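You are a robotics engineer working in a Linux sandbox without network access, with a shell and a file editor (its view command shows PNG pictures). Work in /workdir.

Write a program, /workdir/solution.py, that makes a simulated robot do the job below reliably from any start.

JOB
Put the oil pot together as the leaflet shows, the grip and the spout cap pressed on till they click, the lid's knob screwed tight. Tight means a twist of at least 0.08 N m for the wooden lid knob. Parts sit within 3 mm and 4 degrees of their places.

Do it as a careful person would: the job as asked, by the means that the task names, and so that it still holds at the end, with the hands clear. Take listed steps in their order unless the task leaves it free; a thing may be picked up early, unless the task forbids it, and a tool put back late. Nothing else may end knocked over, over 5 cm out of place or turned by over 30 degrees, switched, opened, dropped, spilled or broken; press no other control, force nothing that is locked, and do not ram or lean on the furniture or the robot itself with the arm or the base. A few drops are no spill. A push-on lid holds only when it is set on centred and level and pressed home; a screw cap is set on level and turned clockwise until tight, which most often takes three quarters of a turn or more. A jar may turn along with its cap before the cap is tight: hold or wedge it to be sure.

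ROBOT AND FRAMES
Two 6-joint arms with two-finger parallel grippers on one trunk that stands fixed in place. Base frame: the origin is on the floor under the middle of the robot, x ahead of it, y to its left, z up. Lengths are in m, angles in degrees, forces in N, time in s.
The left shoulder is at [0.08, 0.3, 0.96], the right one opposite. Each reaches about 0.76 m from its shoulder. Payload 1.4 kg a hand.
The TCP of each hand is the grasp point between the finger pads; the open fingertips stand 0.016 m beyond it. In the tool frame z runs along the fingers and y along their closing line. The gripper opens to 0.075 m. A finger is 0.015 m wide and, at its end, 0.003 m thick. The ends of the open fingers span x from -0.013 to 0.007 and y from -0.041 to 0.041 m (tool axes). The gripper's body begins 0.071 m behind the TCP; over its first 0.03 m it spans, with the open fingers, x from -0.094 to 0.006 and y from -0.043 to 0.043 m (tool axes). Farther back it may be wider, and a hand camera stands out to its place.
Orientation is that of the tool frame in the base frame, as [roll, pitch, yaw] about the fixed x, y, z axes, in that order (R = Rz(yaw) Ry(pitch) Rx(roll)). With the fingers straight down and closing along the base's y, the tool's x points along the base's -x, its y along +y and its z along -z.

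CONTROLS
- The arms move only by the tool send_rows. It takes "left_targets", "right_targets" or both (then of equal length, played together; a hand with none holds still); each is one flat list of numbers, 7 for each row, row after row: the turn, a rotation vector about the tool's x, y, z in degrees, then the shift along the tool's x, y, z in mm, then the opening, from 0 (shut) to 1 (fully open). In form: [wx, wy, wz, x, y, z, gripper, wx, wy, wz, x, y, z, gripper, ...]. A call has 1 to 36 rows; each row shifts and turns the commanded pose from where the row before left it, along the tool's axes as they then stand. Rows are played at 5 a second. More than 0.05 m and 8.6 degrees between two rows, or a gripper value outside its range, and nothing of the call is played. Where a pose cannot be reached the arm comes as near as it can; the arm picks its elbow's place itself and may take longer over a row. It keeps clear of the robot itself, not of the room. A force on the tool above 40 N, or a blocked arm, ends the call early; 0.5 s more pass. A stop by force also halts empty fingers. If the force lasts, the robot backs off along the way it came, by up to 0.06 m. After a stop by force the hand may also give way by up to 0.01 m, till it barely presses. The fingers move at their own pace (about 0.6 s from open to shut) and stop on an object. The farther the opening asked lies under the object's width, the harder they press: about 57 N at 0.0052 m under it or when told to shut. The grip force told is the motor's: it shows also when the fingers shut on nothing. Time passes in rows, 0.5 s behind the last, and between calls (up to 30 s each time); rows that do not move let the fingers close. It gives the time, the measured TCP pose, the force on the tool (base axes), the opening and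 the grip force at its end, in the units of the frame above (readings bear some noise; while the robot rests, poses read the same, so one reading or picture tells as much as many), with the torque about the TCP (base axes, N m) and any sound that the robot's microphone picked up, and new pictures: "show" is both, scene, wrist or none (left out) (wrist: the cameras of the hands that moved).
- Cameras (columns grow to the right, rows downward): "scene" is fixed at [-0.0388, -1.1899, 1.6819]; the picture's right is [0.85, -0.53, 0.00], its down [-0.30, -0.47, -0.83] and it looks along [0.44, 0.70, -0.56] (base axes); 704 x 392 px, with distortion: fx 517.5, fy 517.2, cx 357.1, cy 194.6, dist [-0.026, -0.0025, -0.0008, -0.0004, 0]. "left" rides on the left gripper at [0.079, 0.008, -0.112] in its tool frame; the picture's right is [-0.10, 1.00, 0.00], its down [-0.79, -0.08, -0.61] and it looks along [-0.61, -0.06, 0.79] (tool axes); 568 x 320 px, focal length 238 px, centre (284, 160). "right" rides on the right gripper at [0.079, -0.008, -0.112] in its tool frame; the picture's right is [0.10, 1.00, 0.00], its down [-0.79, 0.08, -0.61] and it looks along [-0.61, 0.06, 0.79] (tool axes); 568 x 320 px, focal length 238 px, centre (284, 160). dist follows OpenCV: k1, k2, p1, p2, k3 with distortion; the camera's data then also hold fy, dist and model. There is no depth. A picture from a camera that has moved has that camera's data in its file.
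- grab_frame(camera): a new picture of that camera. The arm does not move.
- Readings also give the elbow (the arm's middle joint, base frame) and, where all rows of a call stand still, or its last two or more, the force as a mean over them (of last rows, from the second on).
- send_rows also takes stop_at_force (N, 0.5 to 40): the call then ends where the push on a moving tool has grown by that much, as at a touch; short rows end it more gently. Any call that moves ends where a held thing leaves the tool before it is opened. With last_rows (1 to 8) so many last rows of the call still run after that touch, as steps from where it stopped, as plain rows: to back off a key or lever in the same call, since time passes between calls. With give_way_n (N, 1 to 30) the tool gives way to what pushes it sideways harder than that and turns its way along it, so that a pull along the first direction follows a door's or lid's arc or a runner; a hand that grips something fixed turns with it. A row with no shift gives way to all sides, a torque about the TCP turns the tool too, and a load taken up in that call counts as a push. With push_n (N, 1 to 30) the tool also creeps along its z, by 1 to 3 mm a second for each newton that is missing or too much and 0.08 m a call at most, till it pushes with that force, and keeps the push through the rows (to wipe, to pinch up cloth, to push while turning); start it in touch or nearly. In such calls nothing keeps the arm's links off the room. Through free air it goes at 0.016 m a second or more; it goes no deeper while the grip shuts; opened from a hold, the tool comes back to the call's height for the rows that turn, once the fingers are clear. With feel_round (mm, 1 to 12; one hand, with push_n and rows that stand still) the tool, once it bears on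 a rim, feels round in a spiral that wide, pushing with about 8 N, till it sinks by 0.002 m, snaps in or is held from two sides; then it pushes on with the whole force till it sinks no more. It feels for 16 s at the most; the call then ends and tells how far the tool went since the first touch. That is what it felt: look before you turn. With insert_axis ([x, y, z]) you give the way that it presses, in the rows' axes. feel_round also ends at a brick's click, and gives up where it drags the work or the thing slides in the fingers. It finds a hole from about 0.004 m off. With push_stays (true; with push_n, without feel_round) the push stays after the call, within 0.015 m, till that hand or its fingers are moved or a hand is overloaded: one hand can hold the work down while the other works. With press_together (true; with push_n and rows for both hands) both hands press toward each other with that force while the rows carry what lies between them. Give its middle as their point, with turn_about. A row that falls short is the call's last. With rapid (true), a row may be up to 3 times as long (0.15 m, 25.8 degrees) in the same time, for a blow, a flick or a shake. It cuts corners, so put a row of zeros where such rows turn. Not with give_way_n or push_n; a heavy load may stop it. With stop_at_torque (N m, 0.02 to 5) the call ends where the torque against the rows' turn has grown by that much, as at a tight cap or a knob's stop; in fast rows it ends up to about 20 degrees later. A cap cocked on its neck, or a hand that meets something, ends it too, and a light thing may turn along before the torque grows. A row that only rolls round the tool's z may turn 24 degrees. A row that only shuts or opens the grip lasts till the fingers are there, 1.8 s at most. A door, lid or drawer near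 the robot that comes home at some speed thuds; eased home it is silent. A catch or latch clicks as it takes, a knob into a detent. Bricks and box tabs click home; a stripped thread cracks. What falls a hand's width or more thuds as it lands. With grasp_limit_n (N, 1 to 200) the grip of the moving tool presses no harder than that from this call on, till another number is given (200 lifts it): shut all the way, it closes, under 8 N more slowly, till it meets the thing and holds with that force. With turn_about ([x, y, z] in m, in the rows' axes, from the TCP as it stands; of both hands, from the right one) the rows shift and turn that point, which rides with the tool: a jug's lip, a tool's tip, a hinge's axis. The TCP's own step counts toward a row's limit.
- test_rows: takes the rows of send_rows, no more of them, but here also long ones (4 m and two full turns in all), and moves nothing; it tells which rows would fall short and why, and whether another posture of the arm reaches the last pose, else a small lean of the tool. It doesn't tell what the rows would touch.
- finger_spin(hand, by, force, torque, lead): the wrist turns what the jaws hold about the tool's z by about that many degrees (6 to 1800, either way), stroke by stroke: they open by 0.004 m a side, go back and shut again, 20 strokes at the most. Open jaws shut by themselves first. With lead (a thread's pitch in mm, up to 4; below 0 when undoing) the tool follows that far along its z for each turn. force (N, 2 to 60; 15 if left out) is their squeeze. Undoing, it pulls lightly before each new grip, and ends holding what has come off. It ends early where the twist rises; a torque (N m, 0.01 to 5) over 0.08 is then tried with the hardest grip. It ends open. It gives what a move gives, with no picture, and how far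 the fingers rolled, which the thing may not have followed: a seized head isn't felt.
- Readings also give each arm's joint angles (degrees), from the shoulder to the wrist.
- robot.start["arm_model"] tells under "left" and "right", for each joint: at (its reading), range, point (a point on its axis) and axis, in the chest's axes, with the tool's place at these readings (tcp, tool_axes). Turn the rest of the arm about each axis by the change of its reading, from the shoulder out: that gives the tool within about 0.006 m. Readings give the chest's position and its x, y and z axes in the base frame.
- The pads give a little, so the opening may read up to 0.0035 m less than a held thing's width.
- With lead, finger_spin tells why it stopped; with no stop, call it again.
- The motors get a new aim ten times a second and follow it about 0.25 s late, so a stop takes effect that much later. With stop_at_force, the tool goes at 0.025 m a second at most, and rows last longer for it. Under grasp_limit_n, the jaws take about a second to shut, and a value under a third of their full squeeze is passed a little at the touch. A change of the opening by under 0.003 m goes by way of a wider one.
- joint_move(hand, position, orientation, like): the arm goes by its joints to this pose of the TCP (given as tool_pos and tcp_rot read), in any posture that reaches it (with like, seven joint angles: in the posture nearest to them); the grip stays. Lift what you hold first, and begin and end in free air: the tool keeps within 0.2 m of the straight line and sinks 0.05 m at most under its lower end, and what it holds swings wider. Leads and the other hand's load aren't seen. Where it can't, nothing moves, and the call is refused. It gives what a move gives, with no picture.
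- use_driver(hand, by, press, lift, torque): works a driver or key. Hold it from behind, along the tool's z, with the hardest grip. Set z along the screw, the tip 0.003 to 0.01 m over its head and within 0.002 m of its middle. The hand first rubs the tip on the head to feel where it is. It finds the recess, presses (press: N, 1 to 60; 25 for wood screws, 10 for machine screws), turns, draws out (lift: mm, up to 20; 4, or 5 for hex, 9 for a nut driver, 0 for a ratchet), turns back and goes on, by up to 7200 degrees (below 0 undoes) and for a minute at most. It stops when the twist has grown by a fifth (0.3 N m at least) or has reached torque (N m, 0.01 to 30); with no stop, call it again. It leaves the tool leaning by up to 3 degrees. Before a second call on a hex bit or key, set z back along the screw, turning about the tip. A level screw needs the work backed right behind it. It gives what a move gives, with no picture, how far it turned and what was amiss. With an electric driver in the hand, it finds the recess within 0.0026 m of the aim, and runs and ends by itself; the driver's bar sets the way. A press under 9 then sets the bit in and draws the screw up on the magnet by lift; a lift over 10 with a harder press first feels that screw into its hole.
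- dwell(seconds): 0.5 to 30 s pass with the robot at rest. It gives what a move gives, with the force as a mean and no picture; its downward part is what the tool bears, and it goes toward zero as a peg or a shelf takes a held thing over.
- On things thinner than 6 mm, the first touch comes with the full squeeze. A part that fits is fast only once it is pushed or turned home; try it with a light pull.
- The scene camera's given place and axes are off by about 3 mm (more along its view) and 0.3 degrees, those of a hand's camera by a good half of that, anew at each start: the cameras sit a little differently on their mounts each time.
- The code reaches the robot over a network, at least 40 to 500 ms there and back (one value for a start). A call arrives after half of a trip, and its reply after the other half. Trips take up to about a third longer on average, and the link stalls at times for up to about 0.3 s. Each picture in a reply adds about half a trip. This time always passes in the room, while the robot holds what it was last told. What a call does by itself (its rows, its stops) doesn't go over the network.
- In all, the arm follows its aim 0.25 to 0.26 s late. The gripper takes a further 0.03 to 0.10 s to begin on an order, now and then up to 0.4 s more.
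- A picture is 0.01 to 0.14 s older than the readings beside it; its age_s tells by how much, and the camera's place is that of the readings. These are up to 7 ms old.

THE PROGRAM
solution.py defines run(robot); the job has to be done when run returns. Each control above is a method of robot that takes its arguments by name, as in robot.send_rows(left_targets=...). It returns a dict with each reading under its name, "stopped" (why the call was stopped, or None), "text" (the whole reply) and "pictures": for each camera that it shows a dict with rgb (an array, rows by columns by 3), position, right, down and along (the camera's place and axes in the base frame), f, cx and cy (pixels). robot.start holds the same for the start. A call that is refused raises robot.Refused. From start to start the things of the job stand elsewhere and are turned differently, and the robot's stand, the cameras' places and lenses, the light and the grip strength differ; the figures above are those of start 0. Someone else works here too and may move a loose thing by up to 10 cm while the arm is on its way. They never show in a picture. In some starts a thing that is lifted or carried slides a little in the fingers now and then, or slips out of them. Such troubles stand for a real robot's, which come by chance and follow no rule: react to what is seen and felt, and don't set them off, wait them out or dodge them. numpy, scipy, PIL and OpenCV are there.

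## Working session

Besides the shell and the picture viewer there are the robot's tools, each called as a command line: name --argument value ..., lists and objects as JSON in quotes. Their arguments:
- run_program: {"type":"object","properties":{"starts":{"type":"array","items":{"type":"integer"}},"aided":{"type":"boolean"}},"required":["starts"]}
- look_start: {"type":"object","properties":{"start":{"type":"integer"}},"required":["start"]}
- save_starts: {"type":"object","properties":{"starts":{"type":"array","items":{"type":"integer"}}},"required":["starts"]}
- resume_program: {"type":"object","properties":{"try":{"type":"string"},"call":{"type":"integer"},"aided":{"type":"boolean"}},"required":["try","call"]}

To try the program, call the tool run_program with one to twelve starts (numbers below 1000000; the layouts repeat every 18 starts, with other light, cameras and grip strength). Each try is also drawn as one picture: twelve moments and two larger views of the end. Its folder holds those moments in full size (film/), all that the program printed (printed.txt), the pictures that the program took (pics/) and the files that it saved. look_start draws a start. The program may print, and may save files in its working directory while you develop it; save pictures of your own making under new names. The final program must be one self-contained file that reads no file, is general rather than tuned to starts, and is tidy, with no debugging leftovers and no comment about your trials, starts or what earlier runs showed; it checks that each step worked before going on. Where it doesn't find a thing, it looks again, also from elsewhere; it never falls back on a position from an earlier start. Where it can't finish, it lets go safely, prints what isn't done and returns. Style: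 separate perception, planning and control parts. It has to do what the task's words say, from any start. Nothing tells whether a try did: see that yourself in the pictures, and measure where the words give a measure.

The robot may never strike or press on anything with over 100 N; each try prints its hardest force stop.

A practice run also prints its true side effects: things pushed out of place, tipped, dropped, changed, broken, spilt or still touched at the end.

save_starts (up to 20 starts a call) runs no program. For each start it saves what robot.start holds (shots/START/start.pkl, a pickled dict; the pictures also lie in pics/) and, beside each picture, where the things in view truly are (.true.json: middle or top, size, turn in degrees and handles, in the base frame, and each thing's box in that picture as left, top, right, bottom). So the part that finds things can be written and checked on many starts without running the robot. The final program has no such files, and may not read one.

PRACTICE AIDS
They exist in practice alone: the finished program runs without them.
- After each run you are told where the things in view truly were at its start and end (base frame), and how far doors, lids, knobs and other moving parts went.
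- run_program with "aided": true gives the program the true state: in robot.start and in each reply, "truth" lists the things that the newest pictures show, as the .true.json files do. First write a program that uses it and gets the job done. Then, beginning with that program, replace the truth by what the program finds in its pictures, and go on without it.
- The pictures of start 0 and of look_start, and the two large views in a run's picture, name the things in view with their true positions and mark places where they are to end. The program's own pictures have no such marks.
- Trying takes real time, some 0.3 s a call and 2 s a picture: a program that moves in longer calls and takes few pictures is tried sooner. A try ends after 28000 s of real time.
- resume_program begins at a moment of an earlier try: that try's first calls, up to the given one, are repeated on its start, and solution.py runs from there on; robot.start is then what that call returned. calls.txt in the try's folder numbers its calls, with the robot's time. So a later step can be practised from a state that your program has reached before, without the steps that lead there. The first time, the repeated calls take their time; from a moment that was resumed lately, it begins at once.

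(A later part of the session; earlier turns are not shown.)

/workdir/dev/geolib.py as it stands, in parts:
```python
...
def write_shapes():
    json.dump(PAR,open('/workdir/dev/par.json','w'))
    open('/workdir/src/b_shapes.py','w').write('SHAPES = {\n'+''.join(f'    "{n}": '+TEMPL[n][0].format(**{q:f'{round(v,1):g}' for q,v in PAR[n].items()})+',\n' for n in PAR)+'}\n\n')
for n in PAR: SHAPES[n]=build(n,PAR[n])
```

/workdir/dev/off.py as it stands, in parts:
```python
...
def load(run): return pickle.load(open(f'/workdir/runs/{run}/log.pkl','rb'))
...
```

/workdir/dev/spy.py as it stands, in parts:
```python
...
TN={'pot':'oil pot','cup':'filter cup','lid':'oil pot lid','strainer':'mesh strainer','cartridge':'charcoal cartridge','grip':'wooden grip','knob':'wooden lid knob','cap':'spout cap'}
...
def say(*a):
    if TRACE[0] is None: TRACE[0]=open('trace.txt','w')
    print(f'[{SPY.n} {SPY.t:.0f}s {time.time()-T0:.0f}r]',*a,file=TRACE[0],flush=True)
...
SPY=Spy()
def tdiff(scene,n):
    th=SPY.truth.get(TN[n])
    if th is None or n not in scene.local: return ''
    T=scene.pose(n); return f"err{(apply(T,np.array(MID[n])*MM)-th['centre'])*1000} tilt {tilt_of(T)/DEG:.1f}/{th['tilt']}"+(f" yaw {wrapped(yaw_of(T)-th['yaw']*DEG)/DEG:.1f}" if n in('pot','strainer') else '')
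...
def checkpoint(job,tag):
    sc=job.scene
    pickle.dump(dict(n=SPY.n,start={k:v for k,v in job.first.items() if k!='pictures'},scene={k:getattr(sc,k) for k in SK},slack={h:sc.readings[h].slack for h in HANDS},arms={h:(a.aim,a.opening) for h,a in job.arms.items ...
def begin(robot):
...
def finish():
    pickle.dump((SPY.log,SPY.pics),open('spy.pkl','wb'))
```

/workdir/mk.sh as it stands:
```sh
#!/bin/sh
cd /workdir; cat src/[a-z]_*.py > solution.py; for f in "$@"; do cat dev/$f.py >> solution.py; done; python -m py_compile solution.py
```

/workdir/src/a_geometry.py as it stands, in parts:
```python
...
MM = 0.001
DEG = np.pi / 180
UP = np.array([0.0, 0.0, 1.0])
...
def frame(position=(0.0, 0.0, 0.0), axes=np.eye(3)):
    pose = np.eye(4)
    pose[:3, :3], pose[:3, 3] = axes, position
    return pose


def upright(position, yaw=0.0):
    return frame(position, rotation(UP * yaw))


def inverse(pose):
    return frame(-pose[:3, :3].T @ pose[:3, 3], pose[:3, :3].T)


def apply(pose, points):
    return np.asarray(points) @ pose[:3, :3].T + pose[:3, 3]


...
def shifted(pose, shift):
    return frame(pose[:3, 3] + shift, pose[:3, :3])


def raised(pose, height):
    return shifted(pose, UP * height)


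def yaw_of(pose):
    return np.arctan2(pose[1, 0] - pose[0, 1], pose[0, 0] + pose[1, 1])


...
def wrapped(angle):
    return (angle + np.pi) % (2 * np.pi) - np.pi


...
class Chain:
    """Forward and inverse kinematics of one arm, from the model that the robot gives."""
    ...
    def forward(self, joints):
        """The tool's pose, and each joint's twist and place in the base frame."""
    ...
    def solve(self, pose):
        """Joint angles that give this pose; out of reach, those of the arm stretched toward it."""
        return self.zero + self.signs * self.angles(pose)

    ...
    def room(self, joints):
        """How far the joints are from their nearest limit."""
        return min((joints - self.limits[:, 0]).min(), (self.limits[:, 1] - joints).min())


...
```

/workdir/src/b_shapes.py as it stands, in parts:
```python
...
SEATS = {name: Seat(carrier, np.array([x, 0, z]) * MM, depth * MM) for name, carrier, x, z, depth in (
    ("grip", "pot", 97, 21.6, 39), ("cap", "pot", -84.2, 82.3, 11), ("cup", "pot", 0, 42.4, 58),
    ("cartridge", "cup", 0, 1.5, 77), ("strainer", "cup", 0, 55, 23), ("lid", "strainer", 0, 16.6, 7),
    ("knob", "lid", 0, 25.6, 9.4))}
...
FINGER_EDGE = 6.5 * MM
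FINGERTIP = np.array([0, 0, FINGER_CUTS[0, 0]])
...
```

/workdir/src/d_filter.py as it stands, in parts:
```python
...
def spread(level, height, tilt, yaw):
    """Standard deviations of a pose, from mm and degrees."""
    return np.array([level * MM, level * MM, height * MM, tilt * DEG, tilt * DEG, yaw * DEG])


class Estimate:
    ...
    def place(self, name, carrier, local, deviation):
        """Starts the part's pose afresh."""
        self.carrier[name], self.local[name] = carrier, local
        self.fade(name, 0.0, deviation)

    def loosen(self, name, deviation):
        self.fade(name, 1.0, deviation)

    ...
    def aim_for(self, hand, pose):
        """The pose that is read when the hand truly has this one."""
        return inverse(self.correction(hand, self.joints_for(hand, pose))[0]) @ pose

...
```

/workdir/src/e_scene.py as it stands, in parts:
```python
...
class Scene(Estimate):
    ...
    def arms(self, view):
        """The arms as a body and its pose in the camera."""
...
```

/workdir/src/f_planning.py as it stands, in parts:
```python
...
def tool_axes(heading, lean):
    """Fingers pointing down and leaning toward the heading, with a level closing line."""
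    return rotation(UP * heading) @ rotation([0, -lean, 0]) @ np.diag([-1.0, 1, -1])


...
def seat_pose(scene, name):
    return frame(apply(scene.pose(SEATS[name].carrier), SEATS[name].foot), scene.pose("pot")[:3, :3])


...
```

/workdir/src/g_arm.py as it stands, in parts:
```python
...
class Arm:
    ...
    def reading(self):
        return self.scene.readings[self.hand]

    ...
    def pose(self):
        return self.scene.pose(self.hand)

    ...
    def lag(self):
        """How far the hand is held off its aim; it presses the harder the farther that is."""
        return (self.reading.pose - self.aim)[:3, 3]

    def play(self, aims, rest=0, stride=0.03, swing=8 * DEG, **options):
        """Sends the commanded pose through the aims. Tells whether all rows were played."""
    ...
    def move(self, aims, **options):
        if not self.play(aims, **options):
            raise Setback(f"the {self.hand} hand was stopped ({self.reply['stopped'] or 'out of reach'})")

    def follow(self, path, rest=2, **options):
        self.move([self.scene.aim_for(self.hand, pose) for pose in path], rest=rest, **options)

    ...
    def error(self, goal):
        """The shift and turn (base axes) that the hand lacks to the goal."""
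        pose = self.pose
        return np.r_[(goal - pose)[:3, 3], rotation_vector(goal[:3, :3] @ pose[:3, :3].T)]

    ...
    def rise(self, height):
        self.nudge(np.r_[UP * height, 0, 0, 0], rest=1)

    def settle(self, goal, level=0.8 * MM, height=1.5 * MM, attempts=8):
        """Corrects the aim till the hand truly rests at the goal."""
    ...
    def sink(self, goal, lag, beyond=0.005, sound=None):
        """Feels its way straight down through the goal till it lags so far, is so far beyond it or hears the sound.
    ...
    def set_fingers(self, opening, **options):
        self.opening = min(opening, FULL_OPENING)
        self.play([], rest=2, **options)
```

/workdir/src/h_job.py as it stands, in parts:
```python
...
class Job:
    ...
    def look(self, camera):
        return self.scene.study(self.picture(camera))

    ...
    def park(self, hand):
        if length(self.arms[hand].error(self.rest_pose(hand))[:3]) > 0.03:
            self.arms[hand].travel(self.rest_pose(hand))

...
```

```bash
cd /workdir && cat > dev/x3.py <<'EOF'
def about(tool,centre,a): return frame(centre)@upright((0,0,0),a)@frame(-centre)@tool
def run(robot):
    job=begin(robot); sc=job.scene
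    try:
        tool,cams=job.extra; arm=job.arms[cams[0]]; H=arm.hand; ch=sc.chains[H]
        REL=[None,0]
        def T(tag,look=False):
            r=job.look(H) if look else SPY.grab_frame(camera=H); t=SPY.truth
            rel=t[TN['knob']]['yaw']-t[TN['lid']]['yaw']
            if REL[0] is not None: REL[1]+=wrapped((rel-REL[0])*DEG)/DEG
            REL[0]=rel
            say(tag,'REL',round(REL[1]),*[f"{n[:3]} {(np.array(t[TN[n]]['centre'])*1000).round().astype(int)} y{t[TN[n]]['yaw']:.0f}" for n in('lid','strainer','cup','pot')],t[TN['knob']]['foot_top_z'],t[TN['knob']]['centre'][2])
        def pressed(pose,F):
            aim=sc.aim_for(H,pose); q=ch.solve(aim); P,J,_=ch.forward(q)
            return ch.forward(q-F*(J.T@np.r_[UP,np.cross(c,UP)])/np.array([80,80,80,40,10,10]))[0]@inverse(P)@aim
        def st(g): return '%.1f,%.1f,%.1f r%.1f,%.1f,%.1f L%.0f F%.0f M%.2f q56 %.2f %.2f'%(*-arm.error(g)/U,arm.lag[2]*1000,arm.reading.force[2],SPY.last[H+'_moment'][2],*((ch.solve(arm.reading.pose)-ch.solve(arm.aim))/DEG)[4:])
        h=arm.sink(tool,0.008); T('sunk'); job.park(cams[1])
        a=0; c=sc.pose('knob')[:3,3]; stuck=0; F=5
        for stroke in range(22):
            p0=about(arm.pose,c,-a*DEG); p0[:3,:3]=tool[:3,:3]; lo=-50; r0=REL[1]
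            arm.move([pressed(about(p0,c,a*DEG),F)],stride=0.01)
            ok=arm.play([pressed(about(p0,c,b*DEG),F) for b in np.linspace(a,lo,14)[1:]],stop_at_torque=0.05)
            a=wrapped(yaw_of(arm.pose@inverse(tool)))/DEG
            T(f'F{F} {ok} {a:.0f}: '+st(about(p0,c,a*DEG)))
            arm.move([pressed(about(p0,c,a*DEG),0.5)],stride=0.01)
            sc.place('knob','lid',frame(SEATS['knob'].foot+UP*MM),spread(0.3,1,0.3,1)); arm.set_fingers(0.05)
            if stroke>2 and abs(REL[1]-r0)<15: stuck+=1; F=[5,5,8,8,12][stuck]
            if stuck==4: break
            arm.follow([raised(about(tool,c,b*DEG),0.002) for b in np.linspace(a,50,14)[1:]],rest=1); a=50
            arm.set_fingers(0.0,grasp_limit_n=40)
        arm.follow([raised(about(tool,c,a*DEG),0.025)])
    except Exception: traceback.print_exc(); say(traceback.format_exc())
    finish()
EOF
./mk.sh spy x3; cat dev/resume.txt
```

```text
/workdir/runs/009_start1/ck_knob_over.pkl
```

resume_program --try "009_start1" --call 270 --aided true

```text
start 1: the program ran to its end; ended at 785 s after 120 calls; force stops 0; side effects: none; picture: runs/013_start1/film.png
truly, at the start (base frame, m): oil pot middle [0.496, 0.007, 0.838], turned -91.0 degrees; filter cup middle [0.508, 0.208, 0.827], turned -91.0 degrees; charcoal cartridge middle [0.411, -0.347, 0.809], turned -106.0 degrees; mesh strainer middle [0.49, -0.191, 0.8], turned -91.0 degrees; oil pot lid middle [0.408, 0.4, 0.805], turned -101.0 degrees; wooden lid knob middle [0.378, -0.249, 0.801], turned 36.0 degrees; wooden grip middle [0.362, 0.077, 0.821], turned 93.0 degrees; spout cap middle [0.393, 0.019, 0.797], turned -51.0 degrees; chilli middle [0.645, -0.3, 0.813], turned -96.0 degrees; chilli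 middle [0.685, -0.3, 0.812], turned -82.0 degrees; green prep board middle [0.466, 0.014, 0.784], turned -91.0 degrees; garlic bulb middle [0.75, -0.25, 0.828], turned -90.0 degrees; wooden board middle [0.75, -0.295, 0.791], turned 0.0 degrees; oil pot leaflet middle [0.715, -0.005, 0.9], turned -90.0 degrees; dry goods cupboard door middle [0.369, -0.246, 0.448], turned to 0.0 degrees (shut 0.0, open 108.0); ginger root middle [0.84, -0.295, 0.816], turned -70.0 degrees
truly, at the end (base frame, m): oil pot middle [0.493, 0.011, 0.838], turned -89.0 degrees; filter cup middle [0.492, 0.019, 0.871], turned -114.0 degrees; mesh strainer middle [0.479, 0.024, 0.9], turned -105.0 degrees; oil pot lid middle [0.491, 0.021, 0.924], turned 170.0 degrees; wooden lid knob middle [0.491, 0.021, 0.945], turned 21.0 degrees; wooden grip middle [0.494, -0.079, 0.843], turned 64.0 degrees; spout cap middle [0.491, 0.102, 0.879], turned -74.0 degrees; green prep board middle [0.466, 0.014, 0.784], turned -91.0 degrees; oil pot leaflet middle [0.715, -0.005, 0.9], turned -90.0 degrees; white bowl with a dark rim middle [0.68, 0.25, 0.81], turned -90.0 degrees; chilli middle [0.645, -0.3, 0.813], turned -96.0 degrees; garlic bulb middle [0.75, -0.25, 0.828], turned -90.0 degrees; chilli middle [0.685, -0.3, 0.812], turned -82.0 degrees; right knob of the stove middle [0.625, 0.6, 0.832], turned to 0.0 degrees (shut 0.0, open 160.0); wooden board middle [0.75, -0.295, 0.791], turned 0.0 degrees
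truly, parts that move: dry goods cupboard door turns from 0 (shut) to 108 (open) degrees: 0 at the start, 0 to 0 on the way, 0 at the end; top drawer slides from 0 (shut) to 475 (open) mm: 0 at the start, 0 to 0 on the way, 0 at the end; second drawer slides from 0 (shut) to 475 (open) mm: 0 at the start, 0 to 0 on the way, 0 at the end; right knob of the stove turns from 0 (shut) to 160 (open) degrees: 0 at the start, 0 to 0 on the way, 0 at the end
```

```bash
cd /workdir && grep -v fingers runs/013_start1/trace.txt | cut -c1-400
```

```text
[277 542s 20r]   sink 2.0 -0.3,0.5,8.2 L3 F4 | -0.7,1.0,3.8 L2 F0 | 0.9,1.2,3.3 L4 F3 | 0.8,1.0,3.1 L6 F4 | 1.0,0.9,2.8 L7 F4 | 1.1,0.7,2.0 L10 F-2
[278 542s 22r] sunk REL 0 lid [493  18 924] y-148 str [478  17 900] y-88 cup [491  17 871] y-112 pot [491  10 838] y-88 [0.935, 0.961] 0.948
[279 547s 36r]   travel left [285.5 382.1 999.2] q [-18.  -3. 103.  73.  90.  -2.] err [-1.7  1.2  2.3  0.5  0.3  0.4]
[282 553s 57r] F5 True -49: -0.7,3.4,-0.4 r0.1,0.0,-0.0 L24 F8 M0.09 q56 1.07 -0.69 REL -49 lid [494  18 924] y-148 str [479  17 900] y-88 cup [491  17 871] y-112 pot [491  10 838] y-88 [0.935, 0.961] 0.948
[289 570s 100r] F5 True -49: -1.6,2.0,-3.1 r0.1,0.6,-0.0 L21 F-1 M0.15 q56 0.83 -0.36 REL -145 lid [493  19 924] y-152 str [478  19 900] y-90 cup [491  17 871] y-112 pot [492  10 838] y-88 [0.935, 0.961] 0.948
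[296 586s 142r] F5 True -49: -2.2,2.1,-2.3 r0.3,0.8,-0.0 L22 F3 M0.08 q56 0.37 -0.78 REL -240 lid [494  20 924] y-156 str [479  19 900] y-91 cup [491  17 871] y-112 pot [492  10 838] y-88 [0.934, 0.96] 0.947
[303 602s 181r] F5 True -49: -2.5,3.0,-2.5 r0.3,1.0,-0.0 L22 F-0 M0.12 q56 0.29 -0.55 REL -337 lid [493  20 924] y-158 str [479  20 900] y-92 cup [491  17 871] y-112 pot [492  10 838] y-89 [0.934, 0.96] 0.947
[310 619s 223r] F5 True -49: -2.3,2.9,-2.4 r0.3,0.5,0.0 L22 F0 M0.07 q56 0.45 -1.11 REL -433 lid [493  21 925] y-160 str [479  20 900] y-92 cup [492  18 871] y-113 pot [492  10 838] y-89 [0.934, 0.96] 0.947
[317 635s 264r] F5 True -49: -3.2,3.9,-2.7 r0.2,0.7,0.0 L21 F-0 M0.15 q56 0.60 -0.60 REL -528 lid [493  21 924] y-163 str [479  21 900] y-93 cup [492  18 871] y-113 pot [492  10 838] y-89 [0.934, 0.96] 0.947
[324 651s 310r] F5 True -49: -1.1,3.4,-2.9 r0.4,0.6,0.0 L21 F-1 M0.14 q56 0.44 -0.88 REL -621 lid [495  21 924] y-168 str [480  21 900] y-95 cup [492  18 871] y-113 pot [492  10 838] y-89 [0.933, 0.959] 0.946
[331 667s 356r] F5 True -49: -2.0,2.9,-2.3 r0.4,0.7,0.0 L22 F2 M0.07 q56 0.30 -1.08 REL -716 lid [494  21 925] y-172 str [480  22 900] y-97 cup [492  18 871] y-113 pot [492  10 838] y-89 [0.933, 0.959] 0.946
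[338 683s 400r] F5 True -48: -1.7,4.0,-2.1 r0.5,0.3,-0.0 L22 F3 M0.09 q56 0.41 -1.13 REL -811 lid [494  21 925] y-176 str [480  22 900] y-98 cup [492  18 871] y-113 pot [492  10 838] y-89 [0.933, 0.959] 0.946
[345 699s 442r] F5 True -49: -0.8,2.9,-2.4 r0.3,0.1,0.0 L22 F0 M0.11 q56 0.85 -0.96 REL -903 lid [494  21 925] y178 str [480  22 900] y-101 cup [493  18 871] y-113 pot [492  10 838] y-89 [0.933, 0.959] 0.946
[352 715s 486r] F5 True -49: -1.1,1.9,-2.9 r0.4,0.3,-0.0 L21 F2 M0.09 q56 0.48 -1.22 REL -996 lid [495  20 924] y173 str [480  22 900] y-102 cup [493  18 871] y-113 pot [492  10 838] y-89 [0.932, 0.958] 0.945
[358 726s 526r]   TEXT {'stop_at_torque': 0.05} stopped in row 11 (right hand): the torque grew by the amount asked; the commanded pose is now the measured one stopped in row 11 (right hand): the torque grew by the amount asked; the commanded pose is now the measured one
[359 731s 528r] F5 False -24: -0.7,3.7,-1.9 r0.3,0.2,-0.0 L0 F0 M0.11 q56 0.00 0.00 REL -1066 lid [495  21 924] y170 str [481  23 900] y-103 cup [493  19 871] y-113 pot [493  11 838] y-89 [0.932, 0.958] 0.945
[365 742s 556r]   TEXT {'stop_at_torque': 0.05} stopped in row 2 (right hand): the torque grew by the amount asked; the commanded pose is now the measured one stopped in row 2 (right hand): the torque grew by the amount asked; the commanded pose is now the measured one
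[366 743s 557r] F5 False 45: -1.2,-0.7,5.8 r1.0,-0.5,-0.0 L0 F-2 M-0.01 q56 0.00 0.00 REL -1068 lid [489  20 931] y166 str [477  23 900] y-105 cup [491  19 871] y-114 pot [493  11 838] y-89 [0.939, 0.965] 0.952
[372 754s 582r]   TEXT {'stop_at_torque': 0.05} stopped in row 2 (right hand): the torque grew by the amount asked; the commanded pose is now the measured one stopped in row 2 (right hand): the torque grew by the amount asked; the commanded pose is now the measured one
[373 756s 584r] F5 False 48: 0.3,2.1,-0.8 r0.1,0.4,0.0 L0 F-0 M-0.03 q56 0.00 0.00 REL -1071 lid [492  21 925] y167 str [480  24 900] y-106 cup [492  19 871] y-114 pot [493  11 838] y-89 [0.932, 0.958] 0.945
[379 766s 608r]   TEXT {'stop_at_torque': 0.05} stopped in row 2 (right hand): the torque grew by the amount asked; the commanded pose is now the measured one stopped in row 2 (right hand): the torque grew by the amount asked; the commanded pose is now the measured one
[380 768s 610r] F8 False 47: -2.2,-0.4,1.1 r0.1,-0.2,0.0 L0 F0 M-0.01 q56 0.00 0.00 REL -1076 lid [489  20 926] y169 str [478  24 900] y-106 cup [492  19 871] y-114 pot [493  11 838] y-89 [0.934, 0.96] 0.947
[386 779s 638r]   TEXT {'stop_at_torque': 0.05} stopped in row 2 (right hand): the torque grew by the amount asked; the commanded pose is now the measured one stopped in row 2 (right hand): the torque grew by the amount asked; the commanded pose is now the measured one
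[387 780s 640r] F8 False 47: -0.9,0.4,-0.3 r0.3,0.3,-0.0 L0 F0 M-0.03 q56 0.00 0.00 REL -1081 lid [491  21 925] y171 str [479  24 900] y-105 cup [492  19 871] y-114 pot [493  11 838] y-89 [0.932, 0.958] 0.945
```

```bash
cd /workdir && cat > dev/x4.py <<'EOF'
def run(robot):
    job=begin(robot); sc=job.scene
    try:
        H='left'; arm=job.arms[H]; ch=sc.chains[H]
        job.park(H)
        q0=np.radians([-25,25,55,45,90,0]); q0[0]=arm.reading.joints[0]
        arm.move([ch.forward(q)[0] for q in np.linspace(ch.solve(arm.aim),q0,12)],rest=3)
        say(arm.pose[:3,3]*1000)
        np.set_printoptions(precision=2)
        for j in range(6):
            for step,n in ((0.5,8),(2.5,4),(7,4)):
                if j<3 and step>4: step=4; n=3
                for s in (-1,1):
                    q=ch.solve(arm.aim)
                    arm.move([ch.forward(q+np.eye(6)[j]*s*step*DEG*(k+1))[0] for k in range(n)],stride=0.049)
                    e1=(ch.solve(arm.reading.pose)-ch.solve(arm.aim))/DEG
                    arm.play([],rest=3)
                    e2=(ch.solve(arm.reading.pose)-ch.solve(arm.aim))/DEG
                    say('joint',j+1,'speed',s*step*5,'resid %.2f %.2f'%(e1[j],e2[j]),e2)
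    except Exception: traceback.print_exc(); say(traceback.format_exc())
    finish()
EOF
./mk.sh spy x4
```

```text
(no output)
```

resume_program --try "009_start1" --call 270 --aided true

```text
start 1: the program ran to its end; ended at 670 s after 75 calls; force stops 0; side effects: op knob is still touched; picture: runs/014_start1/film.png
truly, at the start (base frame, m): oil pot middle [0.496, 0.007, 0.838], turned -91.0 degrees; filter cup middle [0.508, 0.208, 0.827], turned -91.0 degrees; charcoal cartridge middle [0.411, -0.347, 0.809], turned -106.0 degrees; mesh strainer middle [0.49, -0.191, 0.8], turned -91.0 degrees; oil pot lid middle [0.408, 0.4, 0.805], turned -101.0 degrees; wooden lid knob middle [0.378, -0.249, 0.801], turned 36.0 degrees; wooden grip middle [0.362, 0.077, 0.821], turned 93.0 degrees; spout cap middle [0.393, 0.019, 0.797], turned -51.0 degrees; chilli middle [0.645, -0.3, 0.813], turned -96.0 degrees; chilli middle [0.685, -0.3, 0.812], turned -82.0 degrees; green prep board middle [0.466, 0.014, 0.784], turned -91.0 degrees; garlic bulb middle [0.75, -0.25, 0.828], turned -90.0 degrees; wooden board middle [0.75, -0.295, 0.791], turned 0.0 degrees; oil pot leaflet middle [0.715, -0.005, 0.9], turned -90.0 degrees; dry goods cupboard door middle [0.369, -0.246, 0.448], turned to 0.0 degrees (shut 0.0, open 108.0); ginger root middle [0.84, -0.295, 0.816], turned -70.0 degrees
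truly, at the end (base frame, m): oil pot middle [0.491, 0.01, 0.838], turned -88.0 degrees; filter cup middle [0.491, 0.017, 0.871], turned -112.0 degrees; mesh strainer middle [0.477, 0.016, 0.9], turned -88.0 degrees; oil pot lid middle [0.492, 0.016, 0.924], turned -148.0 degrees; wooden lid knob middle [0.49, 0.017, 0.958], turned 63.0 degrees; wooden grip middle [0.494, -0.08, 0.843], turned 65.0 degrees; spout cap middle [0.489, 0.101, 0.879], turned -74.0 degrees; green prep board middle [0.466, 0.014, 0.784], turned -91.0 degrees; oil pot leaflet middle [0.715, -0.005, 0.9], turned -90.0 degrees; saucepan lid middle [0.8, 0.544, 1.033], turned -125.0 degrees; saucepan middle [0.752, 0.476, 0.967], turned -125.0 degrees; right knob of the stove middle [0.625, 0.6, 0.832], turned to 0.0 degrees (shut 0.0, open 160.0); new potato middle [0.826, 0.575, 0.939], turned 140.0 degrees; right pan support middle [0.8, 0.544, 0.898], turned -90.0 degrees; white bowl with a dark rim middle [0.68, 0.25, 0.81], turned -90.0 degrees; top drawer middle [0.571, 0.182, 0.672], slid to 0.0 (shut 0.0, open 0.475)
truly, parts that move: dry goods cupboard door turns from 0 (shut) to 108 (open) degrees: 0 at the start, 0 to 0 on the way, 0 at the end; top drawer slides from 0 (shut) to 475 (open) mm: 0 at the start, 0 to 0 on the way, 0 at the end; right knob of the stove turns from 0 (shut) to 160 (open) degrees: 0 at the start, 0 to 0 on the way, 0 at the end
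```

```bash
cd /workdir && cat $(ls -d runs/* | tail -1)/trace.txt | cut -c1-200
```

```text
[272 540s 11r]   travel left [285.5 382.1 999.2] q [-18.  -3. 102.  74.  91.  -2.] err [-3.4  1.9  1.   0.3  0.4  0.5]
[273 545s 19r] [ 562.1  469.6 1126.4]
[275 549s 26r] joint 1 speed -2.5 resid -0.12 -0.12 [-0.12 -0.37  0.78 -0.41 -0.22  0.05]
[277 553s 32r] joint 1 speed 2.5 resid -0.13 -0.19 [-0.19 -0.07  0.34 -0.37 -0.23  0.17]
[279 556s 38r] joint 1 speed -12.5 resid 0.13 0.21 [ 0.21  0.17 -0.14 -0.32 -0.05  0.22]
[281 559s 43r] joint 1 speed 12.5 resid -0.23 -0.25 [-0.25  0.53 -0.68  0.35 -0.22 -0.04]
[283 562s 50r] joint 1 speed -20 resid 0.01 -0.21 [-0.21  0.   -0.03  0.02 -0.26 -0.08]
[285 565s 54r] joint 1 speed 20 resid -0.21 -0.24 [-0.24  0.28 -0.03  0.05 -0.34  0.08]
[287 569s 60r] joint 2 speed -2.5 resid 0.14 0.26 [-0.08  0.26  0.19 -0.05 -0.29  0.15]
[289 573s 66r] joint 2 speed 2.5 resid -0.20 -0.30 [-0.1  -0.3   0.48 -0.48 -0.13  0.21]
[291 577s 70r] joint 2 speed -12.5 resid 0.09 0.07 [ 0.12  0.07  0.74 -0.61  0.02  0.19]
[293 580s 75r] joint 2 speed 12.5 resid -0.47 -0.47 [-0.06 -0.47  0.66 -0.59 -0.17  0.16]
[295 583s 80r] joint 2 speed -20 resid -0.91 -0.95 [-0.06 -0.95  2.23 -1.39 -0.02  0.06]
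[297 586s 85r] joint 2 speed 20 resid -0.80 -0.74 [-0.18 -0.74  1.36 -1.02 -0.37  0.15]
[299 590s 91r] joint 3 speed -2.5 resid 0.94 0.81 [-0.1  -0.13  0.81 -0.59 -0.18  0.12]
[301 594s 98r] joint 3 speed 2.5 resid 1.07 0.80 [-0.11 -0.15  0.8  -0.65 -0.27  0.07]
[303 598s 103r] joint 3 speed -12.5 resid 1.20 -0.04 [-0.04 -0.06 -0.04  0.   -0.2   0.15]
[305 601s 108r] joint 3 speed 12.5 resid 0.18 0.27 [ 0.03 -0.21  0.27 -0.16 -0.08  0.26]
[307 604s 112r] joint 3 speed -20 resid 2.08 1.78 [-0.14 -0.22  1.78 -0.66 -0.15 -0.03]
[309 607s 116r] joint 3 speed 20 resid 1.14 0.88 [-0.21 -0.34  0.88 -0.74 -0.25  0.06]
[311 611s 122r] joint 4 speed -2.5 resid -0.24 -0.31 [-0.12 -0.08  0.49 -0.31 -0.25  0.04]
[313 615s 128r] joint 4 speed 2.5 resid -0.31 -0.31 [-0.11  0.07  0.34 -0.31 -0.24  0.06]
[315 618s 134r] joint 4 speed -12.5 resid -0.08 -0.34 [-0.15 -0.11  0.65 -0.34 -0.26 -0.  ]
[317 622s 139r] joint 4 speed 12.5 resid -0.63 -0.51 [-0.23 -0.05  0.76 -0.51 -0.33 -0.02]
[319 625s 144r] joint 4 speed -35 resid 0.67 0.40 [-0.09  0.05 -0.25  0.4  -0.07  0.02]
[321 628s 150r] joint 4 speed 35 resid -0.50 -0.47 [-0.04  0.22 -0.06 -0.47 -0.11  0.25]
[323 632s 156r] joint 5 speed -2.5 resid 0.07 0.07 [-0.04 -0.07  0.45 -0.28  0.07 -0.04]
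[325 636s 161r] joint 5 speed 2.5 resid -0.37 -0.36 [-0.05 -0.27  1.07 -0.69 -0.36  0.07]
[327 639s 166r] joint 5 speed -12.5 resid 0.03 0.11 [-0.07 -0.21  0.65 -0.39  0.11  0.12]
[329 642s 171r] joint 5 speed 12.5 resid -0.55 -0.56 [-0.11 -0.13  1.   -0.68 -0.56  0.21]
[331 646s 177r] joint 5 speed -35 resid 0.04 0.11 [-0.01 -0.3   0.58 -0.35  0.11  0.05]
[333 649s 182r] joint 5 speed 35 resid -0.16 -0.27 [ 0.04 -0.22  0.84 -0.62 -0.27  0.12]
[335 653s 188r] joint 6 speed -2.5 resid 0.35 0.35 [-0.1  -0.27  1.06 -0.73 -0.21  0.35]
[337 657s 194r] joint 6 speed 2.5 resid -0.10 -0.17 [-0.14 -0.23  0.62 -0.4  -0.56 -0.17]
[339 660s 200r] joint 6 speed -12.5 resid 0.14 0.15 [-0.07 -0.35  0.98 -0.57 -0.02  0.15]
[341 663s 204r] joint 6 speed 12.5 resid -0.29 -0.35 [-0.15 -0.47  1.37 -0.9  -0.2  -0.35]
[343 666s 209r] joint 6 speed -35 resid 0.44 0.43 [-0.09 -0.37  0.89 -0.38 -0.06  0.43]
[345 670s 213r] joint 6 speed 35 resid -0.13 -0.19 [-0.16 -0.26  0.57 -0.31 -0.25 -0.19]
```

```bash
cd /workdir && cat dev/off.py dev/t4.py; cat > dev/t5.py <<'EOF'
exec(open('/workdir/dev/off.py').read())
st=pickle.load(open('/workdir/shots/1/start.pkl','rb'))
ch=Chain(st,'right'); print(ch.limits/DEG)
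for r in (0.40,0.45,0.5,0.53,0.57,0.6,0.65):
    out=[]
    for lean in range(0,60,5):
        ok=[]
        for a in range(-120,121,3):
            ax=tool_axes(a*DEG,lean*DEG)
            p=np.r_[ch.base[:2]+[r,0],0.932+0.007]+UP*FINGER_EDGE*np.sin(lean*DEG)-ax@FINGERTIP
            ok.append(min(ch.room(ch.solve(frame(p+UP*h,ax))) for h in (0,0.005))>6*DEG)
        ok=np.array(ok); n=0
        while n<41 and ok[40+n] and ok[40-n]: n+=1
        out.append(f'{lean}:{3*n-3}')
    print(r,*out)
EOF
OMP_NUM_THREADS=1 python dev/t5.py
```

```text
import sys,pickle,glob,time,os
for f in sorted(glob.glob('/workdir/src/[a-z]_*.py')): exec(compile(open(f).read(),f,'exec'))
np.set_printoptions(suppress=True,linewidth=200,precision=2)
TN={'pot':'oil pot','cup':'filter cup','lid':'oil pot lid','strainer':'mesh strainer','cartridge':'charcoal cartridge','grip':'wooden grip','knob':'wooden lid knob','cap':'spout cap'}
def truepose(n,th):
    T=upright(th['centre'][:2]+[th['centre'][2]-th['size'][2]/2 if th.get('tilt') else th['foot_top_z'][0]],th['yaw']*DEG)
    return T@frame({'pot':[-0.007,0,0],'strainer':[0,0.0135,0]}.get(n,[0,0,0]))
def load(run): return pickle.load(open(f'/workdir/runs/{run}/log.pkl','rb'))
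def truths(L):
    T={}
    for r in L:
        for th in r.get('truth') or []: T.setdefault(th['name'],th)
    return {n:truepose(n,T[t]) for n,t in TN.items() if t in T}
def overlay(view,placed,S=3,extra=[]):
    im=cv2.resize(view.rgb.astype(np.uint8),None,fx=S,fy=S,interpolation=cv2.INTER_CUBIC)
    for i,(sh,T) in enumerate(placed):
        if T[2,3]<0.03: continue
        e=visible_edges(view,sh,T,placed[:i]+placed[i+1:]+extra); e=select(e,view.shows(e.pixels))
        for p,t,g in zip(e.pixels,is_telling(e),e.ring):
            cv2.circle(im,tuple(np.round(((p+.5)*S-.5)*16).astype(int)),14,(0,255,255) if g else (255,255,0) if t else (80,80,255),-1,cv2.LINE_AA,4)
    return im
def save(ims,out,cols=1):
    h=max(i.shape[0] for i in ims);w=max(i.shape[1] for i in ims); W=np.zeros((h*((len(ims)+cols-1)//cols),w*cols,3),np.uint8)
    for k,i in enumerate(ims): W[k//cols*h:k//cols*h+i.shape[0],k%cols*w:k%cols*w+i.shape[1]]=i
    cv2.imwrite('/workdir/pics/'+out,W[...,::-1])
exec(open('/workdir/dev/off.py').read())
import json
class R:
    def __init__(s,S): s.start=S
def truejob(st):
    S=pickle.load(open(f'/workdir/shots/{st}/start.pkl','rb'))
    tr=[]
    for f in glob.glob(f'/workdir/shots/{st}/pics/*.true.json'): tr+=json.load(open(f))['things']
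    if st==1:
        for r in load('007_start1'): tr+=r.get('truth') or []
    TP=truths([{'truth':tr}]); b=[x for x in tr if 'green prep' in x['name']]
    job=Job(R(S)); E=job.scene
    if not b or 'pot' not in TP: return None
    E.board=np.array(b[0]['centre'][:2])+np.array([[-.11,-.4],[.11,.4]])
    for n,T in TP.items(): E.place(n,None,T,spread(1,1,1,1))
    return job
if __name__=='__main__':
  for st in [int(a) for a in sys.argv[1:]] or range(18):
    job=truejob(st); t=time.time()
    if job is None: print(st,'no truth'); continue
    E=job.scene; p=E.pose('pot')
    msg=f"{st:2d} pot {p[0,3]:.2f} {p[1,3]:5.2f} {yaw_of(p)/DEG:4.0f} r {min(length((p[:3,3]-E.chains[h].base)[:2]) for h in HANDS):.2f}"
    for n in SEATS:
        if n in E.local:
            c,mid=plan_step(E,n)
            msg+=f" {n[:4]}:"+('-------' if c.hand is None else f"{c.hand[0]}{180-tilt_of(c.pick)/DEG:2.0f}/{c.cost:3.1f}")+('' if mid is None else f"via({mid[0,3]:.2f},{mid[1,3]:.2f},{yaw_of(E.pose(n))/DEG:.0f}>{yaw_of(mid)/DEG:.0f})")
        else: msg+=f" {n[:4]}:   ?   "
        E.place(n,SEATS[n].carrier,frame(SEATS[n].foot),spread(1,1,1,1))
    print(msg,round(time.time()-t,1),flush=True)
[[-148.  173.]
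 [ -88.  118.]
 [  24.  175.]
 [ -88.   88.]
 [   2.  178.]
 [-118.  118.]]
0.4 0:-3 5:114 10:102 15:93 20:90 25:87 30:87 35:84 40:84 45:81 50:81 55:78
0.45 0:-3 5:-3 10:45 15:69 20:72 25:75 30:78 35:78 40:78 45:78 50:75 55:75
0.5 0:-3 5:-3 10:-3 15:-3 20:45 25:57 30:63 35:66 40:69 45:72 50:72 55:72
0.53 0:-3 5:-3 10:-3 15:-3 20:-3 25:30 30:48 35:57 40:60 45:63 50:66 55:69
0.57 0:-3 5:-3 10:-3 15:-3 20:-3 25:-3 30:-3 35:33 40:45 45:51 50:57 55:60
0.6 0:-3 5:-3 10:-3 15:-3 20:-3 25:-3 30:-3 35:-3 40:24 45:39 50:45 55:51
0.65 0:-3 5:-3 10:-3 15:-3 20:-3 25:-3 30:-3 35:-3 40:-3 45:-3 50:21 55:33
```

```bash
cd /workdir && python - <<'EOF'
import re
p='src/b_shapes.py'; s=open(p).read()
s=s.replace('''("cup", "pot", 0, 42.4, 58),
    ("cartridge", "cup", 0, 1.5, 77), ("strainer", "cup", 0, 55, 23), ("lid", "strainer", 0, 16.6, 7),''','''("cup", "pot", 0, 44, 56),
    ("cartridge", "cup", 0, 4, 74), ("strainer", "cup", 0, 55.6, 23), ("lid", "strainer", 0, 18.8, 6),''')
open(p,'w').write(s)
p='src/a_geometry.py'; s=open(p).read()
s=s.replace('''def yaw_of(pose):''','''def turned(pose, centre, angle):
    """The pose turned about the upright axis through the centre."""
    return upright(centre, angle) @ shifted(pose, -centre)


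def yaw_of(pose):''')
open(p,'w').write(s)
EOF
cat > dev/x3.py <<'EOF'
def run(robot):
    job=begin(robot); sc=job.scene
    try:
        tool,cams=job.extra; arm=job.arms[cams[0]]; H=arm.hand; ch=sc.chains[H]
        REL=[None,0]
        def T(tag,look=False):
            r=job.look(H) if look else SPY.grab_frame(camera=H); t=SPY.truth
            rel=t[TN['knob']]['yaw']-t[TN['lid']]['yaw']
            if REL[0] is not None: REL[1]+=wrapped((rel-REL[0])*DEG)/DEG
            REL[0]=rel
            say(tag,'REL',round(REL[1]),*[f"{n[:3]} {(np.array(t[TN[n]]['centre'])*1000).round().astype(int)} y{t[TN[n]]['yaw']:.0f}" for n in('lid','strainer','cup','pot')],t[TN['knob']]['foot_top_z'][0])
        def pressed(aim,F):
            q=ch.solve(aim); P,J,_=ch.forward(q)
            return ch.forward(q-F*(J.T@np.r_[UP,np.cross(c,UP)])/np.array([80,80,80,40,10,10]))[0]@inverse(P)@aim
        def st(g): return '%.1f,%.1f,%.1f r%.1f,%.1f,%.1f L%.0f F%.0f M%.2f'%(*-arm.error(g)/U,arm.lag[2]*1000,arm.reading.force[2],SPY.last[H+'_moment'][2])
        h=arm.sink(tool,0.008); T('sunk'); job.park(cams[1])
        c0=seat_pose(sc,'knob')[:3,3]
        sc.place('knob','lid',frame(SEATS['knob'].foot+UP*2*MM),spread(0.4,1,0.5,1))
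        a=0; F=8
        for stroke in range(22):
            sc.loosen('lid',spread(2,0.5,0.5,0)); sc.loosen('strainer',spread(1,0,0,1.5)); sc.loosen('cup',spread(0.5,0,0,0)); sc.loosen('knob',spread(0,0.3,0,0))
            T('closed '+st(turned(tool,c0,a*DEG)),True)
            c=sc.pose('knob')[:3,3]; p0=arm.pose; lo=-50
            say('   knob in hand',apply(inverse(p0),c)*1000,'off',(c-c0)*1000,'lid',tdiff(sc,'lid'),'str',tdiff(sc,'strainer'))
            arm.move([pressed(arm.reading.pose,F)],stride=0.01)
            ok=arm.play([pressed(sc.aim_for(H,turned(p0,c,b*DEG)),F) for b in np.linspace(0,lo-a,21)[1:]],stop_at_torque=0.05)
            b=wrapped(yaw_of(arm.pose@inverse(p0))); a+=b/DEG
            T(f'turned {ok} {a:.0f}: '+st(turned(p0,c,b)))
            if not ok: break
            arm.move([pressed(arm.reading.pose,0.5)],stride=0.01)
            T('relaxed '+st(turned(p0,c,b)))
            arm.set_fingers(0.05)
            arm.follow([raised(turned(tool,c0,b*DEG),0.002) for b in np.linspace(a,50,14)[1:]],rest=1); a=50
            arm.settle(raised(turned(tool,c0,a*DEG),0.002),1.2*MM,2*MM,3)
            arm.set_fingers(0.0,grasp_limit_n=40)
        job.extra=(tool,cams,a,c0); checkpoint(job,'snug')
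        if a<-5:
            arm.set_fingers(0.05)
            arm.follow([raised(turned(tool,c0,b*DEG),0.002) for b in np.linspace(a,20,14)[1:]],rest=1); a=20
            arm.set_fingers(0.0,grasp_limit_n=40)
        sc.loosen('lid',spread(2,2,0.5,0)); T('closed',True); c=sc.pose('knob')[:3,3]; p0=arm.pose; F=12
        for b in range(0,-40,-3):
            arm.move([pressed(sc.aim_for(H,turned(p0,c,b*DEG)),F)],stride=0.01); T(f'step {b} '+st(turned(p0,c,b*DEG)))
        arm.move([pressed(arm.reading.pose,0.5)],stride=0.01); arm.set_fingers(0.05); T('open'); arm.rise(0.03); T('up')
    except Exception: traceback.print_exc(); say(traceback.format_exc())
    finish()
EOF
./mk.sh spy x3
```

```text
(no output)
```

resume_program --try "009_start1" --call 270 --aided true

```text
start 1: the program ran to its end; ended at 842 s after 166 calls; force stops 0; side effects: none; picture: runs/015_start1/film.png
truly, at the start (base frame, m): oil pot middle [0.496, 0.007, 0.838], turned -91.0 degrees; filter cup middle [0.508, 0.208, 0.827], turned -91.0 degrees; charcoal cartridge middle [0.411, -0.347, 0.809], turned -106.0 degrees; mesh strainer middle [0.49, -0.191, 0.8], turned -91.0 degrees; oil pot lid middle [0.408, 0.4, 0.805], turned -101.0 degrees; wooden lid knob middle [0.378, -0.249, 0.801], turned 36.0 degrees; wooden grip middle [0.362, 0.077, 0.821], turned 93.0 degrees; spout cap middle [0.393, 0.019, 0.797], turned -51.0 degrees; chilli middle [0.645, -0.3, 0.813], turned -96.0 degrees; chilli middle [0.685, -0.3, 0.812], turned -82.0 degrees; green prep board middle [0.466, 0.014, 0.784], turned -91.0 degrees; garlic bulb middle [0.75, -0.25, 0.828], turned -90.0 degrees; wooden board middle [0.75, -0.295, 0.791], turned 0.0 degrees; oil pot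 leaflet middle [0.715, -0.005, 0.9], turned -90.0 degrees; dry goods cupboard door middle [0.369, -0.246, 0.448], turned to 0.0 degrees (shut 0.0, open 108.0); ginger root middle [0.84, -0.295, 0.816], turned -70.0 degrees
truly, at the end (base frame, m): oil pot middle [0.494, 0.012, 0.838], turned -90.0 degrees; filter cup middle [0.494, 0.021, 0.871], turned -113.0 degrees; mesh strainer middle [0.481, 0.024, 0.9], turned -97.0 degrees; oil pot lid middle [0.495, 0.024, 0.924], turned 171.0 degrees; wooden lid knob middle [0.495, 0.024, 0.945], turned 21.0 degrees; wooden grip middle [0.495, -0.078, 0.843], turned 64.0 degrees; spout cap middle [0.493, 0.103, 0.879], turned -75.0 degrees; green prep board middle [0.466, 0.014, 0.784], turned -91.0 degrees; oil pot leaflet middle [0.715, -0.005, 0.9], turned -90.0 degrees; white bowl with a dark rim middle [0.68, 0.25, 0.81], turned -90.0 degrees; top drawer middle [0.571, 0.182, 0.672], slid to 0.0 (shut 0.0, open 0.475); chilli middle [0.645, -0.3, 0.813], turned -96.0 degrees; garlic bulb middle [0.75, -0.25, 0.828], turned -90.0 degrees; chilli middle [0.685, -0.3, 0.812], turned -82.0 degrees; right knob of the stove middle [0.625, 0.6, 0.832], turned to 0.0 degrees (shut 0.0, open 160.0)
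truly, parts that move: dry goods cupboard door turns from 0 (shut) to 108 (open) degrees: 0 at the start, 0 to 0 on the way, 0 at the end; top drawer slides from 0 (shut) to 475 (open) mm: 0 at the start, 0 to 0 on the way, 0 at the end; second drawer slides from 0 (shut) to 475 (open) mm: 0 at the start, 0 to 0 on the way, 0 at the end; right knob of the stove turns from 0 (shut) to 160 (open) degrees: 0 at the start, 0 to 0 on the way, 0 at the end
```

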